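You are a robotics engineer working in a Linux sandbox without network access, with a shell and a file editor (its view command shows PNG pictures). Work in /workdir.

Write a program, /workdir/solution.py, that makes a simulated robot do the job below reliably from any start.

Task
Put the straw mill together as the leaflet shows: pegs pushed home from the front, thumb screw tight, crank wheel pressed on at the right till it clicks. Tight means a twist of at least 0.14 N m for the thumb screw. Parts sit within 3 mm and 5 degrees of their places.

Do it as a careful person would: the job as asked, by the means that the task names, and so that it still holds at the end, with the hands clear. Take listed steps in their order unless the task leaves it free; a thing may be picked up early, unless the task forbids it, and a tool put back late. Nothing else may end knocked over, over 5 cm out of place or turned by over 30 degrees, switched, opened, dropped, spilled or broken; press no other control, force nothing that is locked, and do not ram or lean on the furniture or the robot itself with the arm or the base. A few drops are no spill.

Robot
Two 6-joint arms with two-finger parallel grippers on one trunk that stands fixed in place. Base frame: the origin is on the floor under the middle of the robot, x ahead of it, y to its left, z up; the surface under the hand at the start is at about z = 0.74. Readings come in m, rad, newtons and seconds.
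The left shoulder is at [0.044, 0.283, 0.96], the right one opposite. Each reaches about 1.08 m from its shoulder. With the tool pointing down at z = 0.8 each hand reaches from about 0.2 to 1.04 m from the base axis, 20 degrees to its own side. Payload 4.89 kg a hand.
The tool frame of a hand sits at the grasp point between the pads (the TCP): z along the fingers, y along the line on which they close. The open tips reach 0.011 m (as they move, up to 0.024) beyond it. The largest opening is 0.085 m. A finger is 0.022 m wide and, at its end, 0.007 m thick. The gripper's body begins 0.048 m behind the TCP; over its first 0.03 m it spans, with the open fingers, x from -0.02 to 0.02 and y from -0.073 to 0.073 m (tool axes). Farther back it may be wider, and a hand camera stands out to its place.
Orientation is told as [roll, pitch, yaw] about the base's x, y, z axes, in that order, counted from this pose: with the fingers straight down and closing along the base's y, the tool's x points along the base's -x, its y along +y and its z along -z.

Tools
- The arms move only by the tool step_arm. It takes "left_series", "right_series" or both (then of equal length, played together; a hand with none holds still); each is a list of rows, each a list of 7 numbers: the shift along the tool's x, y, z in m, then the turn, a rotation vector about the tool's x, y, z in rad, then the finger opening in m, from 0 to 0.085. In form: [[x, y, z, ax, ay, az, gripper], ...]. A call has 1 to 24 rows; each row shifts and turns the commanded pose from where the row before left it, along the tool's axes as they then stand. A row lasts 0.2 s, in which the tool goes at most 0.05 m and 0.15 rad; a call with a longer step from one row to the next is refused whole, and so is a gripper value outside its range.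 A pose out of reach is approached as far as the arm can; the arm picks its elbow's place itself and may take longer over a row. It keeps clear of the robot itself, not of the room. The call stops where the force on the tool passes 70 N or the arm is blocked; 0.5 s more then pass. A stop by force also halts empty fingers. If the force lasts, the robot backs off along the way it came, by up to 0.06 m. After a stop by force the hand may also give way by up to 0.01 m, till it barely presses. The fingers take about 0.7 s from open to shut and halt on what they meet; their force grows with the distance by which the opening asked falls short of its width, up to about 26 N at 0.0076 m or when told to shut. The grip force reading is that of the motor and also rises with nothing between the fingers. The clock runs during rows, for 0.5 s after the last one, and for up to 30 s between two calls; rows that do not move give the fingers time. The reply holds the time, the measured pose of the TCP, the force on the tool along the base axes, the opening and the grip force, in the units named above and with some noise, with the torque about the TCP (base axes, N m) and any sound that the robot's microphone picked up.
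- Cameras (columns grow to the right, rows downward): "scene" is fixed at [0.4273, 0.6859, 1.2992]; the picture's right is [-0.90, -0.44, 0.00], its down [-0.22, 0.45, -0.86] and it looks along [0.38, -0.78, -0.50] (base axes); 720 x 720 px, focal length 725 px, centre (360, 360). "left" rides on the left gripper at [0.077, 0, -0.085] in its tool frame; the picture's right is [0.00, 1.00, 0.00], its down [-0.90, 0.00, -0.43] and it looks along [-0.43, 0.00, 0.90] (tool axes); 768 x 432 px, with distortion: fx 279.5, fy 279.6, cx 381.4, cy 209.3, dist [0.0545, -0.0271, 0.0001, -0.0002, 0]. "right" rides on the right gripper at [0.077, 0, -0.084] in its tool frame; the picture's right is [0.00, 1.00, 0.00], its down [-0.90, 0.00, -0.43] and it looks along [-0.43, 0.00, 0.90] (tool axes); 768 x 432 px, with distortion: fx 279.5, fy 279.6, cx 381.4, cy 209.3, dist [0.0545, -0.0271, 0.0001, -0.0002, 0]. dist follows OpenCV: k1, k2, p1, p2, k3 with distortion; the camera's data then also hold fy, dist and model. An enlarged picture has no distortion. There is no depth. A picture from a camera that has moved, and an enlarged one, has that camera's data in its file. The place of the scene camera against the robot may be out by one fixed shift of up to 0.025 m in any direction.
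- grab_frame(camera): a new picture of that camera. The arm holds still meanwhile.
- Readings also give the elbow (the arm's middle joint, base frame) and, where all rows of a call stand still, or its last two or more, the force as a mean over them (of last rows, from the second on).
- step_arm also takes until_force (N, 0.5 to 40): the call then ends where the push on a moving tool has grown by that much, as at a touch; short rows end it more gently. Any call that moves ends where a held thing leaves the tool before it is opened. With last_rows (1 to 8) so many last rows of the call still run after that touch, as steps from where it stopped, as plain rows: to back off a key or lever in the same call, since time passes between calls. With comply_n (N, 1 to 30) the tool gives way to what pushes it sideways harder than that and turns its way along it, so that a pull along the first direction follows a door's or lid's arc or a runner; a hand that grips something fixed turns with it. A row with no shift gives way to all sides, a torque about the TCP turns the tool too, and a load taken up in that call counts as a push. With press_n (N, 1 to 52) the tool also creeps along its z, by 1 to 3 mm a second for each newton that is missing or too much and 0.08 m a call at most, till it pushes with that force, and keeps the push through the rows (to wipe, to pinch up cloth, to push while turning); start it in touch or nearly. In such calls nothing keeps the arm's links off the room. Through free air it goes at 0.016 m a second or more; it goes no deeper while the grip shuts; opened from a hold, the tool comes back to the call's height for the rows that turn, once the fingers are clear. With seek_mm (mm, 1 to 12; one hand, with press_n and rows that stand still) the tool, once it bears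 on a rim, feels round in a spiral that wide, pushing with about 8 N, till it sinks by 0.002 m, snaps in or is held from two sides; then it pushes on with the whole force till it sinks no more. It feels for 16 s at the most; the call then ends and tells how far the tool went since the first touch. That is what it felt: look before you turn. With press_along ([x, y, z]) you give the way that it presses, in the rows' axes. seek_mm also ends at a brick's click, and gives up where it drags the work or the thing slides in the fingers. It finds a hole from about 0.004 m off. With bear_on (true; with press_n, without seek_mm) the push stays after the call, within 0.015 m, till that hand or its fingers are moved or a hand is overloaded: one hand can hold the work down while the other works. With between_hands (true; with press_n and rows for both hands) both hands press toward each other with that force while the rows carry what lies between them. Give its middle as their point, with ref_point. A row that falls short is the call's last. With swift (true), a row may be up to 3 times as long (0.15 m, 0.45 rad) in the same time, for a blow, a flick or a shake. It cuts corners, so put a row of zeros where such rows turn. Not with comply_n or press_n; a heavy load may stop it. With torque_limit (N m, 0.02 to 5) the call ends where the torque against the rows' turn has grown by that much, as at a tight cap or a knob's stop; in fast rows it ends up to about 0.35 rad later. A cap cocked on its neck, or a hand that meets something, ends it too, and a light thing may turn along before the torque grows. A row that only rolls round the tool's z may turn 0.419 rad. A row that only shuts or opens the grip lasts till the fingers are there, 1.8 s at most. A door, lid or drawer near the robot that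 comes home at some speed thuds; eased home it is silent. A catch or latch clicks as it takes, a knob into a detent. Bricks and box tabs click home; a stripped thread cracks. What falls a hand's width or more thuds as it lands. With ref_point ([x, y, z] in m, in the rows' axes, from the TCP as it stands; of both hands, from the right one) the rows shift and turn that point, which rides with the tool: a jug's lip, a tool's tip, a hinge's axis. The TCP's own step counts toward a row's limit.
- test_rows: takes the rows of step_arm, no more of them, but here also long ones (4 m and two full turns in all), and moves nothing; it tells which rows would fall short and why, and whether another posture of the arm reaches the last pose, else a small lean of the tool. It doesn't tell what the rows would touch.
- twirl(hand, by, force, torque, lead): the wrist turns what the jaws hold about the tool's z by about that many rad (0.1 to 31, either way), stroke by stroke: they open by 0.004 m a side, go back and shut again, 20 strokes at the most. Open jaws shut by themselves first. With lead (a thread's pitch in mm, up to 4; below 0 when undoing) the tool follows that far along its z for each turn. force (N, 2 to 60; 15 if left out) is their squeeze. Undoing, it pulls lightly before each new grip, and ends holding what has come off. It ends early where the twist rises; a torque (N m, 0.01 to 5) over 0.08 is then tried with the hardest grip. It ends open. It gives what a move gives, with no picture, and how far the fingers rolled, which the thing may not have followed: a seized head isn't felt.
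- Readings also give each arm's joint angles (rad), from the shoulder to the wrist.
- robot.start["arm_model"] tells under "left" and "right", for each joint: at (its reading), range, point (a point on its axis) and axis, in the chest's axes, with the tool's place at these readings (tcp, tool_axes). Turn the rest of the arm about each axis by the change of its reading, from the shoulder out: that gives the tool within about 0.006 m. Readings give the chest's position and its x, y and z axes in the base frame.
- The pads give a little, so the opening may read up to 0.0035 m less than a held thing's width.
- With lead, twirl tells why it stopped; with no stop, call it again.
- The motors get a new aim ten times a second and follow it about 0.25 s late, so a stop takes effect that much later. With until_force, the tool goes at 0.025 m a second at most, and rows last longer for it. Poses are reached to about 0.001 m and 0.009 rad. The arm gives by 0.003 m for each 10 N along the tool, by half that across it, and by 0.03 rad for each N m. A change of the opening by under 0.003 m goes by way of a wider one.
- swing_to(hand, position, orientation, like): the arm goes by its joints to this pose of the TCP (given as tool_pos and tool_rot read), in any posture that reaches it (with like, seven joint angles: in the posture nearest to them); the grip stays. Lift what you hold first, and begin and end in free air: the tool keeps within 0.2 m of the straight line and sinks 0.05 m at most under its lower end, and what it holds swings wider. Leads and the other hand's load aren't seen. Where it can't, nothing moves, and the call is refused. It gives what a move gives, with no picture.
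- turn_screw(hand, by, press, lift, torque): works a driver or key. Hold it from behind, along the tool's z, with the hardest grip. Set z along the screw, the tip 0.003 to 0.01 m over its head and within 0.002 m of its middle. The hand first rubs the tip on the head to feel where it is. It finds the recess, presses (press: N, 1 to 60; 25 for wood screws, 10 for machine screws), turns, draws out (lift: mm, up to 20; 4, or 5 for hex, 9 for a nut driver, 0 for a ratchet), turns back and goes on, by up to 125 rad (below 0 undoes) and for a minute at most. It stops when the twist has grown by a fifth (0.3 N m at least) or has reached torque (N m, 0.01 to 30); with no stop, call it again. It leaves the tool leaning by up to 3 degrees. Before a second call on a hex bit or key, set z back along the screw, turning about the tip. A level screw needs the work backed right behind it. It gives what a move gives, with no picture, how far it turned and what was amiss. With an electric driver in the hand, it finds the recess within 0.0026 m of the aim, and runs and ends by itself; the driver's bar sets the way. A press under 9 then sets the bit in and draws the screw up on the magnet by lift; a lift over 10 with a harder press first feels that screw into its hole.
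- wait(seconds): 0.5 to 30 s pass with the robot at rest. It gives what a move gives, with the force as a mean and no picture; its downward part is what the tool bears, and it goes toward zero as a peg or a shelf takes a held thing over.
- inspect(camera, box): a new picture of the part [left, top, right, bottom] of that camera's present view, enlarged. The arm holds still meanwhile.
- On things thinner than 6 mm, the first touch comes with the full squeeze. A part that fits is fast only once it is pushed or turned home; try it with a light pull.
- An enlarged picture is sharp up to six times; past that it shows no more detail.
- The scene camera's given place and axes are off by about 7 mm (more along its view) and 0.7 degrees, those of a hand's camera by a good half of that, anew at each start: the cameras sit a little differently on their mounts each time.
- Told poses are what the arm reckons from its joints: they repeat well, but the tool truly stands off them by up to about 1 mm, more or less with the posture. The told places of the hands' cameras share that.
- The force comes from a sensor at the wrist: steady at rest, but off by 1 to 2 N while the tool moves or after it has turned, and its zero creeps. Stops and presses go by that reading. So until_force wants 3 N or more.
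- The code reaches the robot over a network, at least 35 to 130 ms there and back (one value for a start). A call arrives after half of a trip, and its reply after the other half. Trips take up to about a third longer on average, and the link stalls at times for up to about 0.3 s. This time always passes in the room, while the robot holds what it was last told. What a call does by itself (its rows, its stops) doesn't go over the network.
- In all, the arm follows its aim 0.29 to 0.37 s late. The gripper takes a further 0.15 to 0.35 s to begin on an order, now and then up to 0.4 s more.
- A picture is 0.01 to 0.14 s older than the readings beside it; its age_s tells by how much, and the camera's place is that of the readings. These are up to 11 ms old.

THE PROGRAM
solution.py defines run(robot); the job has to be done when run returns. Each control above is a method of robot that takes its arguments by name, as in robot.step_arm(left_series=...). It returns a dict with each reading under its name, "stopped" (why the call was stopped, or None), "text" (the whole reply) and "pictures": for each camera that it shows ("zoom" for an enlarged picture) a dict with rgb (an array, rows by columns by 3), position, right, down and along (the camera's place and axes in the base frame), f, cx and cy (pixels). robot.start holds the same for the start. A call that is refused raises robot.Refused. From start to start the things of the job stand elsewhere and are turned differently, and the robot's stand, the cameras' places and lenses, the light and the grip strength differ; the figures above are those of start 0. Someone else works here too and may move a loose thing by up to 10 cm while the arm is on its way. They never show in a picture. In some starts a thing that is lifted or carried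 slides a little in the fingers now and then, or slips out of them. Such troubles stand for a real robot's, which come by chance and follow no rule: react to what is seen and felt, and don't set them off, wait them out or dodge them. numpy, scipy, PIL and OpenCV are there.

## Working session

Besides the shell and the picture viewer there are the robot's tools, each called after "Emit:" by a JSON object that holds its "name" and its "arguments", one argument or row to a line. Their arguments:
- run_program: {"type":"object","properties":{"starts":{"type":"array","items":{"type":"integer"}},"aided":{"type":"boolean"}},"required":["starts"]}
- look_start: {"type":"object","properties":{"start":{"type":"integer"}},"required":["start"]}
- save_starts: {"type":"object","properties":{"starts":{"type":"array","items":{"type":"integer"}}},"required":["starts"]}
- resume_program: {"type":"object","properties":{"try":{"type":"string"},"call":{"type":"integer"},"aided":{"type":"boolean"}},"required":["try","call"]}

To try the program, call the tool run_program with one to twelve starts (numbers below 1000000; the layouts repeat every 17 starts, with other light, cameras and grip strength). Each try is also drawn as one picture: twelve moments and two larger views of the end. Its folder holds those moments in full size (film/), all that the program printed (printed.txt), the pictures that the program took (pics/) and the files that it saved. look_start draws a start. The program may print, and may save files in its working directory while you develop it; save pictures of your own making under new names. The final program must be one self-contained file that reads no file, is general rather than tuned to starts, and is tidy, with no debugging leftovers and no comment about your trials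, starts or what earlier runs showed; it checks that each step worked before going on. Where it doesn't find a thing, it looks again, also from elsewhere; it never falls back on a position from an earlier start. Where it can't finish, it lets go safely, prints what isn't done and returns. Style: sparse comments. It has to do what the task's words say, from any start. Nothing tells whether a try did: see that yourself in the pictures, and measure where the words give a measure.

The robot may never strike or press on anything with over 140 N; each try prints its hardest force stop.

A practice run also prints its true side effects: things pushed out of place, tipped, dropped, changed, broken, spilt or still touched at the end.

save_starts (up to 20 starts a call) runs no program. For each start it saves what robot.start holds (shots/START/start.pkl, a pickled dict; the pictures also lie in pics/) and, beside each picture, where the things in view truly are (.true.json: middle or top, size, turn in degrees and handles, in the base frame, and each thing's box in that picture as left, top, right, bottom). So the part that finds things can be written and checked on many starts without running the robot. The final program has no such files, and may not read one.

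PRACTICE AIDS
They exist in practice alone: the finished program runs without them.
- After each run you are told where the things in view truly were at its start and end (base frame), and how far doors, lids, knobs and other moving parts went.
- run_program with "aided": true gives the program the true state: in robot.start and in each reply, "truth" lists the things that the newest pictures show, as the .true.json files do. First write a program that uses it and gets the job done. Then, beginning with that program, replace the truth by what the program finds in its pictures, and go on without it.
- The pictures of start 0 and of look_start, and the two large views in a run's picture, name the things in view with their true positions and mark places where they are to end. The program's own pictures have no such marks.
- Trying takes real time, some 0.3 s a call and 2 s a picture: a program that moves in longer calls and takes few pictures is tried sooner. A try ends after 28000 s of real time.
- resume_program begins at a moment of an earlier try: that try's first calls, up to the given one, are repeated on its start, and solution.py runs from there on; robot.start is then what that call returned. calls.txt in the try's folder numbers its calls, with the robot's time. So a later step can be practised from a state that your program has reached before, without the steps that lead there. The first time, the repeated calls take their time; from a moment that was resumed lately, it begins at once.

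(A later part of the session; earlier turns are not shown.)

```bash
cd /workdir && cat src/k_job.py
```

```text
# ---------------------------------------------------------------- the job

class Job:
    def __init__(self, robot):
        self.rig = Rig(robot)
        self.bench = Bench(self.rig)
        self.fittings = collections.Counter()

    def plan(self, part, sources, targets, legs):
        obstacles = Obstacles(self.bench.things(part), self.bench.clutter)
        return Planner(self.rig.hands, part, sources, targets, obstacles).first_leg(legs)

    def choose(self, step):
        """The part to take for this step, and the first leg of its way."""
        bench, plans = self.bench, []
        parts, screens = [b for b in bench.loose if b.kind == step.kind], [bench.mill, *bench.mounted.values()]
        for part in parts:
            T = inv(bench.mill.T) @ part.T
            if step.begun(T):
                places = seats(step, bench.mill.T, screens, [step.nearest_goal(T)])
                leg = self.plan(part, places, places, 1)
                if leg:
                    note('replan', step.name, leg.hand.side, float(leg.cost), leg.target.short)  #dbg
                    return part, leg
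                if step.kind in ('peg', 'screw', 'wheel') or set(STEPS[STEPS.index(step):]) & set(bench.mounted):
                    raise Setback(f'no way was found to push the {step.name} on')
        for legs, count in ((1, 0), (2, 4), (3, 2)):
            for part in parts:
                level = bench.at_rest(part)
                T = part.loosen(part.T if level is None else level, 0, 0).T
                stops = STANCES['wheel'][:2] if part.kind == 'wheel' else [RESTS[part.kind]]
                targets = seats(step, bench.mill.T, screens) + bench.stations(part, stops, count)
                if T[2, 2] < 0.5 and 'roller' not in part.kind and part.kind != 'peg':
                    lying = [] if level is None else resting(part.kind, pose(R=T[:3, :3]))
                    targets += [Handover(part.kind)] + bench.stations(part, lying, count // 2)
                leg = self.plan(part, [on_table(T), on_table(T, 0.7, 7 * MM)], targets, legs)
                plans += [(part, leg)] if leg else []
            if any(leg.cost < 6 * legs for _, leg in plans):
                break
        if not plans:
            raise Setback(f'no way was found to bring the {step.name} to its place' if parts else f'no {step.kind} is seen')
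        part, leg = min(plans, key=lambda plan: plan[1].cost); note('plan', step.name, leg.hand.side, float(leg.cost), 'seat' if leg.target.seat else 'HANDOVER' if isinstance(leg.target, Handover) else leg.target.T[:3, 3] * 1000, getattr(leg.target, 'short', ''), leg.grip[:3, 3] * 1000, leg.width * 1000, leg.skew)  #dbg
        return min(plans, key=lambda plan: plan[1].cost)

    def pick(self, part, leg):
        """Takes the part up. Returns False, with empty fingers, if it lies otherwise than the plan assumed."""
        bench, hand, planned = self.bench, leg.hand, part.T @ leg.grip
        hand.set_opening(leg.width + leg.source.margin)
        bench.travel(hand, planned @ pose(-HOVER * Z))
        bench.relocate(hand, part)
        if not within(part.T @ leg.grip, planned, 4 * MM, 0.07):
            return False
        self.close_in(part, leg)
        if not hand.shift(LIFT * Z, until_force=15):
            self.let_down(hand, leg.source.margin)
            raise Setback(f'the {part.kind} is caught under something')
        return True

    def close_in(self, part, leg):
        hand, tool = leg.hand, part.T @ leg.grip
        try:
            hand.line(tool @ pose(-0.035 * Z), 0.01)
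            if not hand.line(tool, 4 * MM, until_force=6):
                raise Setback(f'the fingers met something on the way to the {part.kind}')
            self.bench.seize(part, leg)
        except Setback:
            hand.line(tool @ pose(-HOVER * Z))
            raise

    def hand_over(self, part, leg):
        bench, giver, taker, handover = self.bench, leg.hand, self.rig.other(leg.hand), leg.target
        leg = handover.next_leg(leg, taker)
        bench.sight(giver)
        spots = [place.T[:3, 3] for place in bench.stations(part, [np.eye(4)], 3)[::12]]
        T = handover.meeting(giver, leg, spots, Obstacles(bench.things(), bench.clutter))
        if T is None:
            raise Setback(f'there is no room to pass the {part.kind} from hand to hand')
        bench.travel(giver, T @ giver.grip)
        bench.sight(giver)
        taker.set_opening(leg.width + handover.margin)
        bench.move(taker, part.T @ leg.grip @ pose(-HOVER * Z))
        bench.examine([self.rig.shoot(taker, apply(part.T, part.shape.corners))], part)
        self.close_in(part, leg)
        giver.load = None
        giver.set_opening(giver.width + handover.margin)
        giver.line(giver.aim @ pose(-HOVER * Z), 0.01)
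        bench.park(giver)
        bench.sight(taker)
        self.free_hands()

    def let_down(self, hand, margin):
        """Lowers the load until it touches, lets go of it and draws back."""
        height = apply(hand.aim @ inv(hand.grip), hand.load.shape.corners)[:, 2].min() - TABLE
        hand.shift(-(height + 2 * MM) * Z, 1.5 * MM, until_force=4)
        note('  down', (apply(hand.T @ inv(hand.grip), hand.load.shape.corners)[:, 2].min() - TABLE) * 1000, hand.force, self.rig.state['stopped'])  #dbg
        self.bench.loose.append(hand.load.loosen(hand.T @ inv(hand.grip), 0, 0))
        hand.load = None
        hand.set_opening(hand.width + margin + MM)
        hand.line(hand.aim @ pose(-HOVER * Z), 0.012)

    def set_down(self, hand, place):
        part, tool = hand.load, place.T @ hand.grip
        self.bench.travel(hand, pose(LIFT * Z) @ tool)
        hand.line(pose(0.012 * Z) @ tool, 5 * MM, until_force=6)
        self.let_down(hand, place.margin)
        self.bench.relocate(hand, part.loosen(place.T, 0, 0))

    def mount(self, step, part, leg):
        bench, hand = self.bench, leg.hand
        fitting = Fitting(bench, hand, step, leg.target)
        self.fittings[step] += 1
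        try:
            if leg.source.seat:
                fitting.take_hold(part, leg)
            else:
                bench.sight(hand)
                fitting.bring()
            fitting.insert()
            fitting.release()
        finally:
            fitting.withdraw()
        if not bench.examine(bench.glance(hand, part), part) and not bench.examine(bench.round_mill(), part):
            raise Setback(f'the {step.name} is not seen in its place')

    def free_hands(self):
        """Sets down whatever is still held, the right way up if that can be done."""
        for hand in self.rig.hands:
            if hand.load:
                part, obstacles = hand.load, Obstacles(self.bench.things(), self.bench.clutter)
                part.loosen(hand.T @ inv(hand.grip), 0, 0)
                others = [stance @ A for stance in STANCES[part.kind] for A in EITHER_WAY]
                hanging = resting(part.kind, pose(R=DOWN) @ inv(hand.grip))
                places = [place for stances in ([RESTS[part.kind]], others, hanging)
                          for place in sorted(self.bench.stations(part, stances, 6),
                                              key=lambda p: p.cost + offset(p.T, part.T)[1])]
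                places += [on_table(pose(0.03 * Z) @ place.T) for place in places[::-1]]
                place = next((p for p in places if p.admits(hand, obstacles)), None)
                if place is None:
                    raise Setback(f'there is no room to set the {part.kind} down')
                self.set_down(hand, place)

    def advance(self, step):
        """Brings the step's part one leg on, and counts the step as done if the part then sits in its place."""
        bench = self.bench
        if not self.settle(step, step.kind not in ('screw', 'wheel')):
            part, leg = self.choose(step)
            if not leg.source.seat and not self.pick(part, leg):
                return
            if leg.target.seat:
                self.mount(step, part, leg)
                self.settle(step, True)
            elif isinstance(leg.target, Handover):
                self.hand_over(part, leg)
            else:
                self.set_down(leg.hand, leg.target)

    def sits(self, step, part):
        """A peg that keeps rolling in its hole is in the end left as it lies."""
        proud = 2.6 * MM if step in self.bench.mounted and step.kind != 'peg' else 1.3 * MM
        return step.seated(inv(self.bench.mill.T) @ part.T, proud, step.kind != 'peg' or self.fittings[step] < 6)

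    def settle(self, step, fast):
        for part in self.bench.loose:
            if fast and part.kind == step.kind and self.sits(step, part):
                self.bench.loose.remove(part)
                self.bench.mounted[step] = part
                return True
        return False

    def carry_out(self, step):
        troubled = False
        for _ in range(9):
            try:
                checkpoint(self, troubled=troubled)  #dbg
                if troubled:
                    self.free_hands()
                    self.bench.search([s.kind for s in STEPS if s not in self.bench.mounted])
                self.advance(step)
                troubled = False
            except Setback as setback:
                note('SETBACK', setback)  #dbg
                print(f'{step.name}: {setback}')
                troubled = True
            if step in self.bench.mounted:
                return
        raise Setback(f'the {step.name} could not be put in')

    def check(self):
        """Looks the whole mill over, and takes back the steps whose parts no longer sit right."""
        views = self.bench.round_mill()
        for step, part in list(self.bench.mounted.items()):
            self.bench.examine(views, part)
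            if not self.sits(step, part):
                self.bench.loose.append(self.bench.mounted.pop(step))

    def undone(self):
        return [step for step in STEPS if step not in self.bench.mounted]

    def assemble(self):
        for _ in range(3):
            for step in self.undone():
                self.carry_out(step)
            self.check()
            if not self.undone():
                return

    def stand_back(self):
        """Empties the hands, if need be onto whatever lies below them, and draws both arms back."""
        with reported():
            self.free_hands()
        for hand in self.rig.hands:
            with reported():
                if hand.load:
                    self.let_down(hand, 8 * MM)
                self.bench.park(hand)


@contextlib.contextmanager
def reported():
    try:
        yield
    except Setback as setback:
        print(f'Stopped: {setback}.')


def run(robot):
    job = Job(robot)
    try:
        with reported():
            job.bench.survey()
            job.assemble()
    finally:
        job.stand_back()
    undone = ', '.join(step.name for step in job.undone())
    print(f'Not done: {undone}.' if undone else 'The straw mill is put together.')
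```

```bash
cd /workdir && cat src/a_geom.py src/b_models.py
```

```text
"""Assembles the straw mill: models are fitted to the camera pictures, and each part is set in under force control."""
import collections
import contextlib
import functools
import itertools

import cv2
import numpy as np
from scipy import ndimage
from scipy.spatial import cKDTree
from scipy.spatial.transform import Rotation, Slerp

MM = 0.001
X, Y, Z = np.eye(3)
DOWN = np.diag([-1.0, 1.0, -1.0])
TABLE = 0.74
OPEN = 0.085


# ---------------------------------------------------------------- geometry

def rot(v):
    return cv2.Rodrigues(np.asarray(v, float))[0]


def rotvec(R):
    return Rotation.from_matrix(R[:3, :3]).as_rotvec()


def norm(v):
    return np.linalg.norm(v, axis=-1)


def unit(v):
    return v / np.maximum(norm(v), 1e-12)[..., None]


def pose(p=(0, 0, 0), R=None):
    T = np.eye(4)
    T[:3, 3] = p
    if R is not None:
        T[:3, :3] = R
    return T


def turn(v):
    return pose(R=rot(v))


def turned(axis, degrees):
    return [turn(axis * np.radians(d)) for d in degrees]


def inv(T):
    return pose(-T[:3, :3].T @ T[:3, 3], T[:3, :3].T)


def apply(T, P):
    return np.asarray(P) @ T[:3, :3].T + T[:3, 3]


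def offset(A, B):
    """The distance and the angle between two poses."""
    return norm(A[:3, 3] - B[:3, 3]), np.arccos(np.clip((np.sum(A[:3, :3] * B[:3, :3]) - 1) / 2, -1, 1))


def within(A, B, distance, angle):
    return bool(np.all(np.array(offset(A, B)) < (distance, angle)))


def spread(a, b, pitch):
    n = max(1, int(round(norm(b - a) / pitch)))
    return a + (b - a) * ((np.arange(n) + 0.5) / n)[:, None]


def edge_rows(points, tangents, n1=(0, 0, 0), n2=(0, 0, 0), fillet=0.0):
    """Edge samples as rows of point, tangent, the two face normals and the fillet's radius."""
    columns = [np.broadcast_to(c, points.shape) for c in (points, tangents, n1, n2)]
    return np.hstack(columns + [np.full((len(points), 1), fillet)])


class Box:
    def __init__(self, xs, ys, zs, colour, fillet=0.0):
        self.lo, self.hi = np.sort([xs, ys, zs]).T * MM
        self.colour, self.fillet = colour, fillet * MM
        self.normals = np.vstack([np.eye(3), -np.eye(3)])
        self.offsets = np.r_[self.hi, -self.lo]
        self.corners = np.array(list(itertools.product(*zip(self.lo, self.hi))))

    def edges(self, pitch):
        middle = (self.lo + self.hi) / 2
        for a, b in itertools.combinations(self.corners, 2):
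            if np.count_nonzero(a - b) == 1:
                n1, n2 = np.diag(np.sign(a - middle))[a == b]
                yield edge_rows(spread(a, b, pitch), unit(b - a), n1, n2, self.fillet)

    def contours(self, eye, pitch):
        return []

    def skin(self, pitch):
        ticks = [np.linspace(a, b, int(np.ceil((b - a) / pitch)) + 1) for a, b in zip(self.lo, self.hi)]
        P = np.stack(np.meshgrid(*ticks), -1).reshape(-1, 3)
        return P[((P == self.lo) | (P == self.hi)).any(1)]


class Slanted(Box):
    """A box that is turned about the y axis, then shifted."""

    def __init__(self, at, degrees, *box):
        super().__init__(*box)
        self.T = pose(np.array(at) * MM, rot(Y * np.radians(degrees)))
        self.normals, self.corners = self.normals @ self.T[:3, :3].T, apply(self.T, self.corners)
        self.offsets += self.normals @ self.T[:3, 3]

    def skin(self, pitch):
        return apply(self.T, super().skin(pitch))


class Round:
    """A cylinder or a cone along one of the axes."""

    def __init__(self, axis, span, radii, colour, fillet=0.0, at=(0, 0, 0), rims=(0, 1)):
        self.axis, self.colour, self.fillet, self.rims = axis, colour, fillet * MM, rims
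        self.ends = (np.array(at) + np.outer(span, axis)) * MM
        self.radii = np.broadcast_to(radii, 2) * MM
        self.slope = (self.radii[1] - self.radii[0]) / ((span[1] - span[0]) * MM)
        out = spokes(axis, 16)
        side = unit(out - self.slope * axis)
        self.corners = np.vstack([c + r * out for c, r in zip(self.ends, self.radii)])
        self.normals = np.vstack([side, -axis, axis])
        self.offsets = np.r_[(side * self.corners[:16]).sum(1) - 0.02 * self.radii.max(),
                             -self.ends[0] @ axis, self.ends[1] @ axis]

    def edges(self, pitch):
        for k in self.rims:
            out = spokes(self.axis, max(8, int(2 * np.pi * self.radii[k] / pitch)))
            yield edge_rows(self.ends[k] + self.radii[k] * out, np.cross(self.axis, out),
                            out, (2 * k - 1) * self.axis, self.fillet)

    def contours(self, eye, pitch):
        along = (eye - self.ends[0]) @ self.axis
        across = eye - self.ends[0] - along * self.axis
        c = (self.radii[0] + self.slope * along) / max(norm(across), 1e-9)
        if abs(c) < 0.95:
            for s in (-1, 1):
                out = c * unit(across) + s * np.sqrt(1 - c * c) * np.cross(self.axis, unit(across))
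                a, b = self.ends + np.outer(self.radii, out)
                yield edge_rows(spread(a, b, pitch), unit(b - a))

    def skin(self, pitch):
        (a, b), (ra, rb) = self.ends, self.radii
        rings = [(a + k * (b - a), ra + k * (rb - ra)) for k in np.linspace(0, 1, int(norm(b - a) / pitch) + 2)]
        rings += [(c, r) for c, full in ((a, ra), (b, rb)) for r in np.arange(0, full, pitch)]
        return np.vstack([c + r * spokes(self.axis, int(2 * np.pi * r / pitch) + 1) for c, r in rings])


def spokes(axis, n):
    a = np.arange(n) * 2 * np.pi / n
    return np.outer(np.cos(a), np.roll(axis, 1)) + np.outer(np.sin(a), np.roll(axis, 2))


def ring(centre, axis, radius):
    out = spokes(axis, int(4 * radius))
    return edge_rows((np.array(centre) + radius * out) * MM, np.cross(axis, out))


def window(centre, u, v):
    c = [(np.array(centre) + i * u + j * v) * MM for i, j in ((-1, -1), (1, -1), (1, 1), (-1, 1))]
    return np.vstack([edge_rows(spread(a, b, 1.5 * MM), unit(b - a)) for a, b in zip(c, c[1:] + c[:1])])


class Shape:
    """A union of convex solids, with marks (the rims of holes) on its faces."""

    def __init__(self, solids, marks=(), pitch=2.0):
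        self.solids, self.marks, self.pitch = solids, marks, pitch * MM
        self.corners = np.vstack([s.corners for s in solids])
        self.lo, self.hi = self.corners.min(0), self.corners.max(0)
        self.middle = (self.lo + self.hi) / 2
        self.radius = norm(self.corners - self.middle).max()

    def skin(self):
        P = np.vstack([s.skin(max(self.pitch, 3 * MM)) for s in self.solids])
        return P[self.distance(P) > -0.2 * MM]

    def edges(self):
        rows = np.vstack([e for s in self.solids for e in s.edges(self.pitch)])
        P, a, b = rows[:, :3], rows[:, 6:9] * 0.3 * MM, rows[:, 9:12] * 0.3 * MM
        beside = (self.distance(P + a - b) < 0).astype(int) + (self.distance(P - a + b) < 0)
        opposite = self.distance(P + a + b) < 0
        rows[opposite, 12] = 0
        return np.vstack([rows[beside == opposite], *self.marks])

    def distances(self, P):
        return np.array([(s.normals @ P.T - s.offsets[:, None]).max(0) for s in self.solids])

    def distance(self, P):
        return self.distances(P).min(0)

    def cast(self, origin, rays, grow=0.0):
        """For each solid, the multiple of each ray at which it enters the solid, or infinity."""
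        hits = []
        for s in self.solids:
            rate = rays @ s.normals.T
            rate[np.abs(rate) < 1e-12] = 1e-12
            t = (s.offsets + grow - origin @ s.normals.T) / rate
            enter = np.where(rate < 0, t, 0).max(-1)
            leave = np.where(rate > 0, t, np.inf).min(-1)
            hits.append(np.where((enter > 0) & (enter < leave), enter, np.inf))
        return np.array(hits)

    def outline(self, eye):
        """Points and tangents of the edges as they appear from the eye."""
        rows = np.vstack([self.edges] + [c for s in self.solids for c in s.contours(eye, self.pitch)])
        rows = rows[self.cast(eye, rows[:, :3] - eye, -0.1 * MM).min(0) > 1]
        P, D, n1, n2, r = np.split(rows, [3, 6, 9, 12], axis=1)
        sight = unit(eye - P)
        f1, f2 = (n1 * sight).sum(1), (n2 * sight).sum(1)
        graze = unit(np.cross(D, sight))
        graze *= np.sign((graze * (n1 + n2)).sum(1))[:, None]
        crease = (f1 > 0) & (f2 > 0)
        out = np.where(crease[:, None], unit(n1 + n2), graze)
        weight = np.where(crease & (r[:, 0] > 0), 0.3, 1.0)
        return P + r * (out - n1 - n2), D, weight


# ---------------------------------------------------------------- the kit, in mm
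# The mill's axes: x to its right, y to its back, z up from the table.

def mirrored(xs, ys, zs, colour, fillet=0.0):
    def both(s):
        return {tuple(sorted(s)), tuple(sorted(-v for v in s))}
    return [Box(a, b, zs, colour, fillet) for a in sorted(both(xs)) for b in sorted(both(ys))]


def chamfered(axis, span, radius, colour, cut, ends=(0, 1)):
    inner = span[0] + cut * (0 in ends), span[1] - cut * (1 in ends)
    cones = [Round(axis, (span[0], inner[0] + 1e-3), (radius - cut, radius), colour, rims=(0,)),
             Round(axis, (inner[1] - 1e-3, span[1]), (radius, radius - cut), colour, rims=(1,))]
    return [Round(axis, inner, radius, colour)] + [cones[k] for k in ends]


def roller(colour, right_end):
    return Shape(chamfered(X, (-45, 45), 20, colour, 1.5) + chamfered(X, (-64, -45), 6, 'steel', 1.0, (0,))
                 + chamfered(X, (45, right_end), 6, 'steel', 1.0, (1,)))


SHAPES = {
    'mill': Shape(
        mirrored((-85, 85), (-90, 90), (0, 14), 'wood', 1.5)
        + mirrored((46, 64), (10.7, 28), (14, 152.3), 'red', 0.8)
        + mirrored((46, 64), (6.6, 10.7), (14, 129.3), 'red', 0.8)
        + mirrored((46, 64), (-6.6, 6.6), (14, 45.3), 'red', 0.8)
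        + mirrored((-22, 22), (42.1, 70.1), (14, 53.5), 'red', 1.5)
        + mirrored((-15, 15), (52.1, 60.1), (53.5, 67), 'wood', 1.5),
        [window((x, y, 138.3), 3.85 * X, 3.85 * Z) for x in (-55, 55) for y in (-28, -10.7, 10.7, 28)], pitch=3.0),
    'pale roller': roller('pale', 83),
    'dark roller': roller('dark', 64),
    'saddle': Shape(
        mirrored((-37.5, 37.5), (-5.8, 5.8), (15.5, 25.5), 'brass', 0.6)
        + mirrored((37.5, 45.2), (-11, 11), (15.5, 25.5), 'brass', 0.6)
        + mirrored((45.2, 47), (-5.8, 5.8), (15.5, 25.5), 'brass', 0.6)
        + mirrored((47, 63), (-5.8, 5.8), (0, 25.5), 'brass', 0.6)),
    'bridge': Shape(
        mirrored((-45.3, 45.3), (-16, 16), (0, 18), 'wood', 0.6)
        + mirrored((45.3, 68), (-10, 10), (0, 18), 'wood', 0.6),
        [ring((0, 0, 18), Z, 8.5), ring((0, 0, 18), Z, 4.0), window((0, 0, 0), 4.5 * X, 4.5 * Y)]
        + [window((x, y, 9), 4.0 * X, 4.0 * Z) for x in (-55, 55) for y in (-10, 10)]),
    'peg': Shape(
        [Box((-9, 9), (-24, 0), (-9, 9), 'dark', 2.0), Round(Y, (0, 56), 3.0, 'wood', rims=(0,)),
         Round(Y, (56, 60), (3.0, 1.1), 'wood', rims=(1,))], pitch=1.5),
    'screw': Shape(
        [Round(Z, (0, 29), 3.8, 'steel', 1.2), Round(Z, (29, 32), 7, 'brass')]
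        + chamfered(Z, (32, 44), 15.7, 'brass', 1.1, (1,)), pitch=1.5),
    'guide': Shape(
        mirrored((-27, 27), (-30, 30), (0, 14.7), 'wood') + mirrored((21.6, 27), (-30, 30), (14.7, 21), 'dark', 0.8),
        [window((0, 0, z), 15.4 * X, 4.4 * Y) for z in (0, 14.7)]),
    'wheel': Shape(
        [Round(Z, (0, 14), 28, 'red'), Round(Z, (14, 17), 11, 'steel', 1.0, rims=(1,)),
         Round(Z, (14, 20), 4.4, 'pale', at=(20, 0, 0), rims=(0,)),
         Round(Z, (20, 26), (4.4, 6.6), 'pale', at=(20, 0, 0), rims=()),
         Round(Z, (26, 40), (6.6, 7.1), 'pale', 2.5, at=(20, 0, 0), rims=(1,))]),
    'block': Shape(mirrored((-22, 22), (-22, 22), (0, 24), 'wood'), [window((0, 0, 24), 4.7 * X, 4.7 * Y)]),
    'cradle': Shape(mirrored((-40, 40), (-40, 40), (-25, -20), 'wood')
                    + mirrored((-40, 40), (13, 20), (-20, -15), 'wood')),
    'leaflet': Shape([Box((-210, 210), (41 * k, 41 * k + 41), (0, 2), 'white') for k in range(8)], pitch=8.0),
}


def resting(kind, *turns):
    """The part on the table in each of the given attitudes."""
    return [pose(-apply(T, SHAPES[kind].corners)[:, 2].min() * Z) @ T for T in turns]


# How each thing can lie, the usual way first.
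STANCES = {
    'pale roller': resting('pale roller', np.eye(4)),
    'dark roller': resting('dark roller', np.eye(4)),
    'saddle': resting('saddle', *turned(X, (0, 72, 180))),
    'bridge': resting('bridge', *turned(X, (0, 90, 180))),
    'peg': resting('peg', np.eye(4)),
    'screw': resting('screw', *turned(X, (0, 69, 180, 90))),
    'guide': resting('guide', *turned(X, (0, 90, 180)), *turned(Y, [90])),
    'wheel': resting('wheel', *turned(Y, (0, 90, 149))),
    'block': resting('block', np.eye(4)),
}
RESTS = {kind: stances[kind == 'screw'] for kind, stances in STANCES.items()}
SPINS = {'pale roller': X, 'dark roller': X, 'screw': Z, 'wheel': Z}


def upright(kind, T):
    return T @ turn(X * -np.arctan2(T[2, 1], T[2, 2])) if 'roller' in kind else T


def spun(kind, T, like):
    """The pose of a round part, turned about its own axis to go with the other pose."""
    axis = SPINS.get(kind, 0 * Z)
    return T @ turn(axis * (rotvec(inv(T) @ like) @ axis))


def headings(kind, stance):
    """Turns about the vertical that make the thing look different, close enough for a search."""
    shape = SHAPES[kind]
    same = [np.abs(shape.distance(apply(inv(stance) @ h @ stance, shape.skin))).max() < MM
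            for h in turned(Z, (10, 90, 180, 360))]
    return turned(Z, range(0, (10, 90, 180, 360)[same.index(True)], 10 if shape.radius > 0.043 else 15))


class Step:
    """A step of the leaflet: where a part sits, in which attitudes, and how it goes in."""

    def __init__(self, name, kind, seat, attitudes, way, depth, standoff=(0, 0, 20), shorts=(0,)):
        self.name, self.kind, self.way, self.depth, self.shorts = name, kind, way, depth * MM, shorts
        self.goals = [pose(np.array(seat) * MM) @ A for A in attitudes]
        self.entry = -way * (self.depth + 5 * MM)
        self.standoff = self.entry + np.array(standoff) * MM

    def nearest_goal(self, T):
        return spun(self.kind, min(self.goals, key=lambda G: offset(G, T)[1]), T)

    def errors(self, T):
        """How far a part at this pose stands out of its seat and to the side, how it tilts, and its whole turn."""
        goal = self.nearest_goal(T)
        shift, angle = (goal - T)[:3, 3], rotvec(T @ inv(goal))
        return shift @ self.way, norm(np.cross(shift, self.way)), norm(np.cross(angle, self.way)), norm(angle)

    def begun(self, T):
        out, aside, tilt, _ = self.errors(T)
        return -0.012 < out < self.depth - 2 * MM and aside < 4 * MM and tilt < 0.25

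    def seated(self, T, proud, square):
        out, aside, tilt, angle = self.errors(T)
        return -0.012 < out < proud and aside < 2.6 * MM and (angle if square else tilt) < np.radians(4)


EITHER_WAY = turned(Z, (0, 180))
ROLLED = turned(X, range(-54, 55, 6))
STEPS = [
    Step('pale roller', 'pale roller', (0, 0, 51.3), ROLLED, -Z, 121, shorts=(0, 4)),
    Step('dark roller', 'dark roller', (0, 0, 91.3), [a @ b for a in EITHER_WAY for b in ROLLED], -Z, 81),
    Step('saddle', 'saddle', (0, 0, 97.3), EITHER_WAY, -Z, 55),
    Step('bridge', 'bridge', (0, 0, 129.3), EITHER_WAY, -Z, 23),
    Step('left peg', 'peg', (-55, -28, 138.3), turned(Y, range(0, 360, 90)), Y, 60, (0, -20, 15)),
    Step('right peg', 'peg', (55, -28, 138.3), turned(Y, range(0, 360, 90)), Y, 60, (0, -20, 15)),
    Step('thumb screw', 'screw', (0, 0, 132), turned(Z, range(0, 360, 30)), -Z, 15.3),
    Step('back guide', 'guide', (0, 56.1, 53.8), EITHER_WAY, -Z, 13.2, (0, 0, 8), (0, 4, 7, 9.5)),
    Step('front guide', 'guide', (0, -56.1, 53.8), EITHER_WAY, -Z, 13.2, (0, -25, 15)),
    Step('crank wheel', 'wheel', (69, 0, 51.3), [A @ turn(Y * np.pi / 2) for A in turned(X, range(0, 360, 15))], -X, 14,
         (1, 0, 20)),
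]
```

```bash
cd /workdir && cat src/c_fit.py src/d_find.py
```

```text
# ---------------------------------------------------------------- fitting models to pictures

class Slack:
    """A small unknown shift and turn, with the spread that each component is expected to have."""

    def __init__(self, shift, angle):
        self.sigma = np.r_[np.broadcast_to(shift, 3), np.broadcast_to(angle, 3)] + 1e-7
        self.x = np.zeros(6)

    @property
    def T(self):
        return pose(self.x[:3], rot(self.x[3:]))


class Body:
    """A shape at a pose, which a fit may change about a pivot."""

    def __init__(self, kind, T, shape=None):
        self.kind, self.shape, self.propped = kind, shape or SHAPES[kind], False
        self.loosen(T, 0, 0)

    def loosen(self, T, shift, angle, pivot=None):
        self.pivot = pose(apply(T, self.shape.middle)) if pivot is None else pivot
        self.rest, self.slack = inv(self.pivot) @ T, Slack(shift, angle)
        return self

    @property
    def T(self):
        return self.pivot @ self.slack.T @ self.rest

    @property
    def middle(self):
        return apply(self.T, self.shape.middle)


class View:
    """An undistorted picture with its camera, and the parts of the robot that screen it."""

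    def __init__(self, picture, mount, screens=()):
        self.rgb = cv2.GaussianBlur(picture['rgb'].astype(np.float32), (0, 0), 0.8)
        self.f, self.centre = picture['f'], np.array([picture['cx'], picture['cy']]) - 0.5
        self.size = np.array(self.rgb.shape[1::-1])
        self.told = camera_pose(picture)
        self.mount, self.slack = mount, Slack(0.4 * MM, 0.0012)
        self.screens = list(screens)

    @property
    def T(self):
        return self.told @ self.mount.T @ self.slack.T

    def project(self, P):
        C = apply(inv(self.T), P)
        return self.f * C[..., :2] / np.maximum(C[..., 2:], 1e-3) + self.centre

    def holds(self, uv, margin=2):
        return ((uv > margin) & (uv < self.size - 1 - margin)).all(-1)

    def hits(self, P, bodies, grow):
        """For each body: the sight lines to the points that pass near it, and where they meet its solids."""
        eye = self.T[:3, 3]
        rays = unit(P - eye)
        for b in list(bodies) + self.screens:
            T = b.T
            near = np.flatnonzero(norm(np.cross(rays, apply(T, b.shape.middle) - eye)) < b.shape.radius + grow)
            if len(near):
                yield b, near, b.shape.cast(apply(inv(T), eye), (P[near] - eye) @ T[:3, :3], grow)

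    def hidden(self, P, bodies):
        mask = np.zeros(len(P), bool)
        for _, near, hits in self.hits(P, bodies, 0.5 * MM):
            mask[near] |= hits.min(0) < 1
        return mask

    def render(self, bodies, grow):
        """The depth and the name of the colour that the bodies would show, in a coarse picture."""
        uv = np.stack(np.meshgrid(*(np.arange(1.5, n, 4) for n in self.size)), -1)
        P = apply(self.T, np.dstack([(uv - self.centre) / self.f, np.ones(uv.shape[:2])]).reshape(-1, 3))
        depth, colour = np.full(len(P), 9, np.float32), np.full(len(P), 'green')
        for b, near, hits in self.hits(P, bodies, grow):
            front = hits.min(0) < depth[near]
            depth[near[front]] = hits.min(0)[front]
            colour[near[front]] = np.array([s.colour for s in b.shape.solids])[hits.argmin(0)[front]]
        return depth.reshape(uv.shape[:2]), colour.reshape(uv.shape[:2])

    def enlarged(self, coarse):
        return cv2.resize(coarse.astype(np.float32), tuple(map(int, self.size)), interpolation=cv2.INTER_NEAREST)


def camera_pose(picture):
    U, _, V = np.linalg.svd(np.array([picture['right'], picture['down'], picture['along']]).T)
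    return pose(picture['position'], U @ V)


def sample(image, uv):
    uv = uv.astype(np.float32)
    return cv2.remap(image, uv[..., 0], uv[..., 1], cv2.INTER_LINEAR, borderMode=cv2.BORDER_REPLICATE)


class Trace:
    """The visible edges of a body in a view, and the picture's edges within a reach (in metres) of them."""
    PEAKS = 4

    def __init__(self, view, body, others, reach):
        self.view, self.body = view, body
        T = body.T
        P, D, weight = body.shape.outline(apply(inv(T), view.T[:3, 3]))
        W = apply(T, P)
        uv = view.project(W)
        along = (view.project(W + D @ T[:3, :3].T * 1e-4) - uv) / 1e-4
        scale = view.f / np.maximum(apply(inv(view.T), W)[:, 2], 1e-3)
        keep = view.holds(uv, 5) & (norm(along) > 0.25 * scale)
        keep[keep] = ~view.hidden(W[keep], [o for o in others if o is not body])
        self.P, self.uv, self.weight, self.scale = P[keep], uv[keep], weight[keep], scale[keep]
        if not keep.any():
            return
        along = unit(along[keep])
        self.normal = along[:, ::-1] * [1, -1]
        n = int(np.clip(reach * np.median(self.scale), 4, 60)) + 2
        steps = np.arange(-n, n + 1.0)
        line = self.uv[:, None] + steps[None, :, None] * self.normal[:, None]
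        colour = sum(sample(view.rgb, line + k * along[:, None]) for k in (-1.5, 0, 1.5)) / 3
        slope = (colour[:, 2:] - colour[:, :-2]) / 2
        level = cv2.blur(colour, (7, 1), borderType=cv2.BORDER_REPLICATE)[:, 1:-1] + 8
        bright = (slope * unit(level)).sum(-1)
        g = np.sqrt(bright ** 2 + 6 * np.maximum((slope ** 2).sum(-1) - bright ** 2, 0))
        a, b, c = g[:, :-2], g[:, 1:-1], g[:, 2:]
        strength = np.where((b > a) & (b >= c), b / (norm(level[:, 1:-1]) + 30), 0)
        place = steps[2:-2] + 0.5 * (a - c) / np.minimum(a - 2 * b + c, -1e-6)
        best = np.argsort(-strength, axis=1)[:, :self.PEAKS]
        self.found = np.take_along_axis(place, best, 1)
        self.strength = np.clip((np.take_along_axis(strength, best, 1) - 0.018) / 0.07, 0, 1.5)

    def best_shift(self, reach):
        """The shift, of up to so many pixels, that lays the outline on the strongest edges."""
        rgb, uv, normal = self.view.rgb, self.uv[::3], self.normal[::3]
        slopes = [g / (norm(rgb)[..., None] + 40) for g in np.gradient(rgb, axis=(1, 0))]
        shifts = np.array(list(itertools.product(range(-reach, reach + 1), repeat=2)))
        across = sum(sample(g, uv + shifts[:, None]) * n[:, None] for g, n in zip(slopes, normal.T))
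        return shifts[np.minimum(norm(across), 0.12).mean(1).argmax()]

    def match(self, blur):
        """Each sample's offset in pixels to its likeliest edge, the belief in it, and the sample's place."""
        W = apply(self.body.T, self.P)
        gap = self.found - ((self.view.project(W) - self.uv) * self.normal).sum(1)[:, None]
        width = np.maximum(blur * self.scale, 1.0)[:, None]
        belief = self.strength * np.exp(-0.5 * (gap / width) ** 2)
        best = belief.argmax(1)[:, None]
        return np.take_along_axis(gap, best, 1)[:, 0], np.minimum(belief.max(1), 1), W

    def equations(self, blur):
        gap, belief, W = self.match(blur)
        camera = self.view.T
        C = apply(inv(camera), W)
        g = np.c_[self.normal, -(self.normal * C[:, :2]).sum(1) / C[:, 2]] * (self.view.f / C[:, 2:])
        by_camera = -np.c_[g, np.cross(C, g)]
        pivot = self.body.pivot
        g = g @ camera[:3, :3].T @ pivot[:3, :3]
        by_body = np.c_[g, np.cross(apply(inv(pivot), W) - self.body.slack.x[:3], g)]
        noise = np.hypot(1.0, max(blur, 0.4 * MM) * self.scale)
        terms = [(self.view.mount, by_camera), (self.view.slack, by_camera), (self.body.slack, by_body)]
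        return terms, gap, belief * self.weight / noise ** 2


def trace_all(views, bodies, others, reach):
    everything = list(bodies) + [o for o in others if o not in bodies]
    traces = [Trace(v, b, everything, reach) for v in views for b in bodies]
    return [t for t in traces if len(t.P)]


def fit(views, bodies, slacks, others=(), blurs=(2.0, 1.0, 0.5, 0.25)):
    """Adjusts the given slacks until the bodies' edges lie on those of the pictures; blurs are in mm."""
    index = {id(s): 6 * i for i, s in enumerate(slacks)}
    prior = np.concatenate([s.sigma for s in slacks]) ** -2.0
    for blur in np.array(blurs) * MM:
        traces = trace_all(views, bodies, others, 3 * blur)
        for _ in range(6):
            H, b = np.diag(prior), -prior * np.concatenate([s.x for s in slacks])
            for t in traces:
                terms, gap, weight = t.equations(blur)
                terms = [(index[id(s)], J) for s, J in terms if id(s) in index]
                if terms:
                    k = np.concatenate([np.arange(i, i + 6) for i, _ in terms])
                    J = np.hstack([J for _, J in terms])
                    H[np.ix_(k, k)] += J.T @ (J * weight[:, None])
                    b[k] += J.T @ (gap * weight)
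            for s, step in zip(slacks, np.linalg.solve(H, b).reshape(-1, 6)):
                s.x = s.x + step


def support(views, body, others=(), blur=0.4):
    """The share of the body's visible edges that the pictures bear out, and the number of samples."""
    traces = trace_all(views, [body], others, 3 * blur * MM)
    if not traces:
        return 0.0, 0
    belief = np.concatenate([t.match(blur * MM)[1] for t in traces])
    weight = np.concatenate([t.weight for t in traces])
    return float(np.minimum(2 * belief, 1) @ weight / weight.sum()), len(weight)



def merit(views, body, others):
    """Tells rival poses apart: it grows with each edge that is borne out and falls with each that is not."""
    share, samples = support(views, body, others, 0.25)
    return (share - 0.6) * samples

# ---------------------------------------------------------------- finding things

COLOURS = ('green', 'red', 'dark', 'wood', 'pale', 'brass', 'white', 'steel')


def ramp(v, a, b):
    return np.clip((v - a) / (b - a), 0, 1)


def band(v, a, b, c, d):
    return np.minimum(ramp(v, a, b), ramp(v, d, c))


def colour_maps(rgb):
    """How well each pixel goes with each of COLOURS; the green table top sets white balance and brightness."""
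    r, g, b = np.moveaxis(rgb, -1, 0)
    table = (g > 1.08 * r) & (g > 1.03 * b) & (g > 45)
    ref = np.median(rgb[table], 0) if table.mean() > 0.03 else np.array([100, 130, 104])
    tint = np.clip(np.sqrt(1.03 * ref[0] / ref[2]), 0.9, 1.1)
    hsv = cv2.cvtColor((rgb * [1 / tint, 1, tint] / ref[1]).astype(np.float32), cv2.COLOR_RGB2HSV)
    h, s, v = np.moveaxis(hsv, -1, 0)
    h = (h + 60) % 360 - 60
    tinted = ramp(s, 0.08, 0.16) * ramp(v, 0.1, 0.2)
    green = band(h, 75, 95, 165, 185) * ramp(s, 0.06, 0.12) * ramp(v, 0.15, 0.3)
    return np.dstack([
        green,
        band(h, -30, -20, 13, 19) * ramp(s, 0.2, 0.35) * tinted,
        band(h, 0, 10, 34, 50) * ramp(v, 1.4, 1.05) * tinted,
        band(h, 20, 27, 44, 54) * ramp(v, 0.5, 0.95) * ramp(s, 0.9, 0.7) * tinted,
        band(h, 34, 41, 58, 68) * ramp(v, 0.8, 1.15) * ramp(s, 0.75, 0.55) * tinted,
        band(h, 36, 43, 68, 80) * ramp(s, 0.4, 0.65) * tinted,
        ramp(s, 0.22, 0.14) * ramp(v, 0.95, 1.2) * (1 - green),
        (1 - green) * ramp(s, 0.5, 0.25)]).astype(np.float32)


class Chart:
    """What several views say about the colour at each place of level planes above the table."""

    def __init__(self, views, lo, hi, cell, screens=()):
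        self.views, self.cell, self.levels = views, cell, {}
        ticks = [np.arange(a, b, cell) for a, b in zip(lo[:2], hi[:2])]
        self.grid = np.stack(np.meshgrid(*ticks, [TABLE], indexing='ij'), -1)[:, :, 0]
        self.maps = []
        for v in views:
            clear = v.enlarged(v.render(screens, 2 * MM)[0] > 2)[..., None]
            self.maps.append(np.uint8(255 * np.dstack([colour_maps(v.rgb) * clear, clear])))

    def level(self, height):
        """The mean of each colour over the views, and whether any view sees the table through the place."""
        key = int(round(height / (5 * MM)))
        if key not in self.levels:
            total, bare = 0, 0
            for v, maps in zip(self.views, self.maps):
                uv = v.project(self.grid + key * 5 * MM * Z)
                seen = sample(maps, uv) * v.holds(uv)[..., None] / np.float32(255)
                total, bare = total + seen, np.maximum(bare, seen[..., 0])
            self.levels[key] = np.moveaxis(total[..., :-1] / np.maximum(total[..., -1:], 1), -1, 0).copy(), bare
        return self.levels[key]

    def bare(self, points):
        cells = np.round((points - self.grid[0, 0])[:, :2] / self.cell).astype(int)
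        return self.level(5 * MM)[1][tuple(np.clip(cells, 0, np.array(self.grid.shape[:2]) - 1).T)]

    def score(self, shape, T):
        """For each place: how well the shape's top, and a margin round it, go with the colours there."""
        n = int((shape.radius + norm(shape.middle)) / self.cell) + 5
        ticks = np.arange(-n, n + 1) * self.cell
        starts = np.stack(np.meshgrid(ticks, ticks, [1.0], indexing='ij'), -1)[:, :, 0]
        hits = shape.cast(apply(inv(T), starts), np.broadcast_to(-T[2, :3], starts.shape))
        inside = np.isfinite(hits.min(0))
        away, nearest = ndimage.distance_transform_edt(~inside, return_indices=True)
        owner, margin = hits.argmin(0)[tuple(nearest)], (away > 1) & (away < 3.5)
        masks = {}
        for k in np.unique(owner):
            height = 5 * MM * round(np.mean(1 - hits[k][inside & (owner == k)]) / (5 * MM))
            key = height, COLOURS.index(shape.solids[k].colour)
            masks[key] = masks.get(key, False) | (owner == k)
        contrast = inside / inside.sum() - 0.5 * margin / margin.sum()
        bare = np.maximum(self.level(0)[1], self.level(min(masks)[0])[1])
        total = correlate(bare, 0.5 * margin / margin.sum())
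        for (height, colour), mask in masks.items():
            colours = self.level(height)[0]
            total += correlate(colours[colour], contrast * mask) - correlate(colours[0], 0.5 * inside * mask / inside.sum())
        return total / 1.5

    def search(self, kind, poses, count):
        """The best places for a shape in any of the given poses, as pairs of score and pose."""
        scores = np.array([self.score(SHAPES[kind], T) for T in poses])
        best, found = scores.max(0), []
        for _ in range(count):
            i, j = np.unravel_index(best.argmax(), best.shape)
            found.append((float(best[i, j]), pose(self.grid[i, j]) @ poses[scores[:, i, j].argmax()]))
            best[norm(self.grid - self.grid[i, j]) < 0.025] = -1
        return found


def correlate(image, kernel):
    return cv2.filter2D(image, -1, kernel.astype(np.float32), borderType=cv2.BORDER_CONSTANT)


class Volume:
    """For a part that may have fallen any way: how well the pictures go with its colours in each cell of space."""
    CELL, HEIGHT, LOW = 3 * MM, 0.21, 0.085

    def __init__(self, views, lo, hi, known, shape):
        self.shape, self.origin = shape, np.r_[lo[:2], TABLE - self.CELL]
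        self.colours = sorted({s.colour for s in shape.solids})
        size = (np.r_[(hi - lo)[:2], self.HEIGHT] / self.CELL).astype(int)
        x, y, z = (o + k * self.CELL for o, k in zip(self.origin, np.indices(size, sparse=True)))
        mill = known[0].middle
        cells = np.int16(np.argwhere((z > TABLE) & ((z < TABLE + self.LOW) | (np.hypot(x - mill[0], y - mill[1]) < 0.13))))
        total = np.zeros((len(cells), len(self.colours) + 1), np.float32)
        for view in views:
            maps = self.evidence(view, known)
            for k in np.array_split(np.arange(len(cells)), len(cells) // 30000 + 1):
                P = self.origin + cells[k] * self.CELL
                uv = view.project(P)
                seen = sample(maps, uv[None])[0]
                visible = view.holds(uv) & (apply(inv(view.T), P)[:, 2] < seen[:, -1])
                total[k] += np.c_[seen[:, :-1], visible] * visible[:, None]
            hopeful = total[:, :-1].max(1) > -7
            cells, total = cells[hopeful], total[hopeful]
        P, gain = self.origin + cells * self.CELL, total[:, :-1] / (total[:, -1:] + 2)
        for b in known:
            near = np.flatnonzero(norm(P - b.middle) < b.shape.radius)
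            gain[near[b.shape.distance(apply(inv(b.T), P[near])) < -MM]] = -1
        self.field = np.full((*size, len(self.colours)), -1, np.float16)
        self.field[tuple(cells.T)] = np.maximum(gain, -1)
        self.field[:, :, 1] = -0.2
        self.seeds = P[gain.max(1) > 0.35]

    def evidence(self, view, known):
        """How much better each pixel goes with each colour than with what is known to be there, and that depth."""
        maps, (depth, expected) = dict(zip(COLOURS, cv2.split(colour_maps(view.rgb)))), view.render(known, 0.0)
        explained = maps['steel'] * (1 - maps['white'])
        maps.update(white=np.maximum(maps['steel'], 0.6), pale=np.maximum(maps['pale'], maps['wood']))
        for colour in COLOURS:
            explained = np.maximum(explained, maps[colour] * view.enlarged(ndimage.binary_dilation(expected == colour)))
        gain = np.dstack([np.maximum(maps[colour], 0.4) - explained for colour in self.colours])
        return np.dstack([np.minimum(gain, 5 * gain), view.enlarged(depth)])

    def search(self, starts, count):
        """Lets a swarm of poses climb to where the part fills such cells and a shell round it does not."""
        rng, shape = np.random.default_rng(len(self.seeds)), self.shape
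        P = rng.uniform(shape.lo - 8 * MM, shape.hi + 8 * MM, (9000, 3))
        gap = shape.distance(P)
        P = np.vstack([P[(gap > -3 * MM) & (gap < -MM)][:80], P[(gap > 4 * MM) & (gap < 7 * MM)][:60]])
        colour = np.array([self.colours.index(s.colour) for s in shape.solids])[shape.distances(P).argmin(0)]

        def score(places, turns):
            W = (P - shape.middle) @ turns.as_matrix().transpose(0, 2, 1) + places[:, None]
            cells = np.clip(((W - self.origin) / self.CELL + 0.5).astype(int), 0, np.array(self.field.shape[:3]) - 1)
            gain = self.field[(*np.moveaxis(cells, -1, 0), colour)].astype(np.float32)
            return gain[:, :80].mean(1) - gain[:, 80:].clip(0).mean(1)

        if not len(self.seeds):
            return []
        places = np.vstack([rng.choice(self.seeds, 12000)] + [apply(T, shape.middle) for T in starts])
        turns = np.vstack([rng.normal(size=(12000, 4))] + [Rotation.from_matrix(T[:3, :3]).as_quat() for T in starts])
        best = score(places, Rotation.from_quat(turns))
        for step, rounds, rivals in ((12 * MM, 25, 100), (7 * MM, 40, 40), (4 * MM, 50, 20), (2 * MM, 50, 12)):
            for _ in range(rounds):
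                moved = places + rng.normal(0, step / 2, places.shape)
                swung = Rotation.from_quat(turns) * Rotation.from_rotvec(rng.normal(0, step / 2, places.shape) / reach(shape))
                scores = score(moved, swung)
                k = scores > best
                places[k], turns[k], best[k] = moved[k], swung.as_quat()[k], scores[k]
            k = leaders(places, best, rivals)[:rivals * 25]
            places, turns, best = places[k], turns[k], best[k]
        found = []
        for gain, place, R in zip(best, places, Rotation.from_quat(turns).as_matrix()):
            T = pose(place, R) @ pose(-shape.middle)
            near = [inv(other) @ T for _, other in found if norm(apply(other, shape.middle) - place) < 0.06]
            if len(near) < 5 and all(shape.distance(apply(A, shape.corners)).max() > 4 * MM for A in near):
                found.append((gain, T))
        return found[:count]


def reach(shape):
    half = (shape.hi - shape.lo) / 2
    return np.sqrt(half @ half - half ** 2)


def leaders(places, scores, count):
    """The indices of the few best in each small region, the best first."""
    taken, kept = collections.Counter(), []
    for k in np.argsort(-scores):
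        region = tuple(places[k] // 0.04)
        taken[region] += 1
        if taken[region] <= count:
            kept.append(k)
    return kept
```

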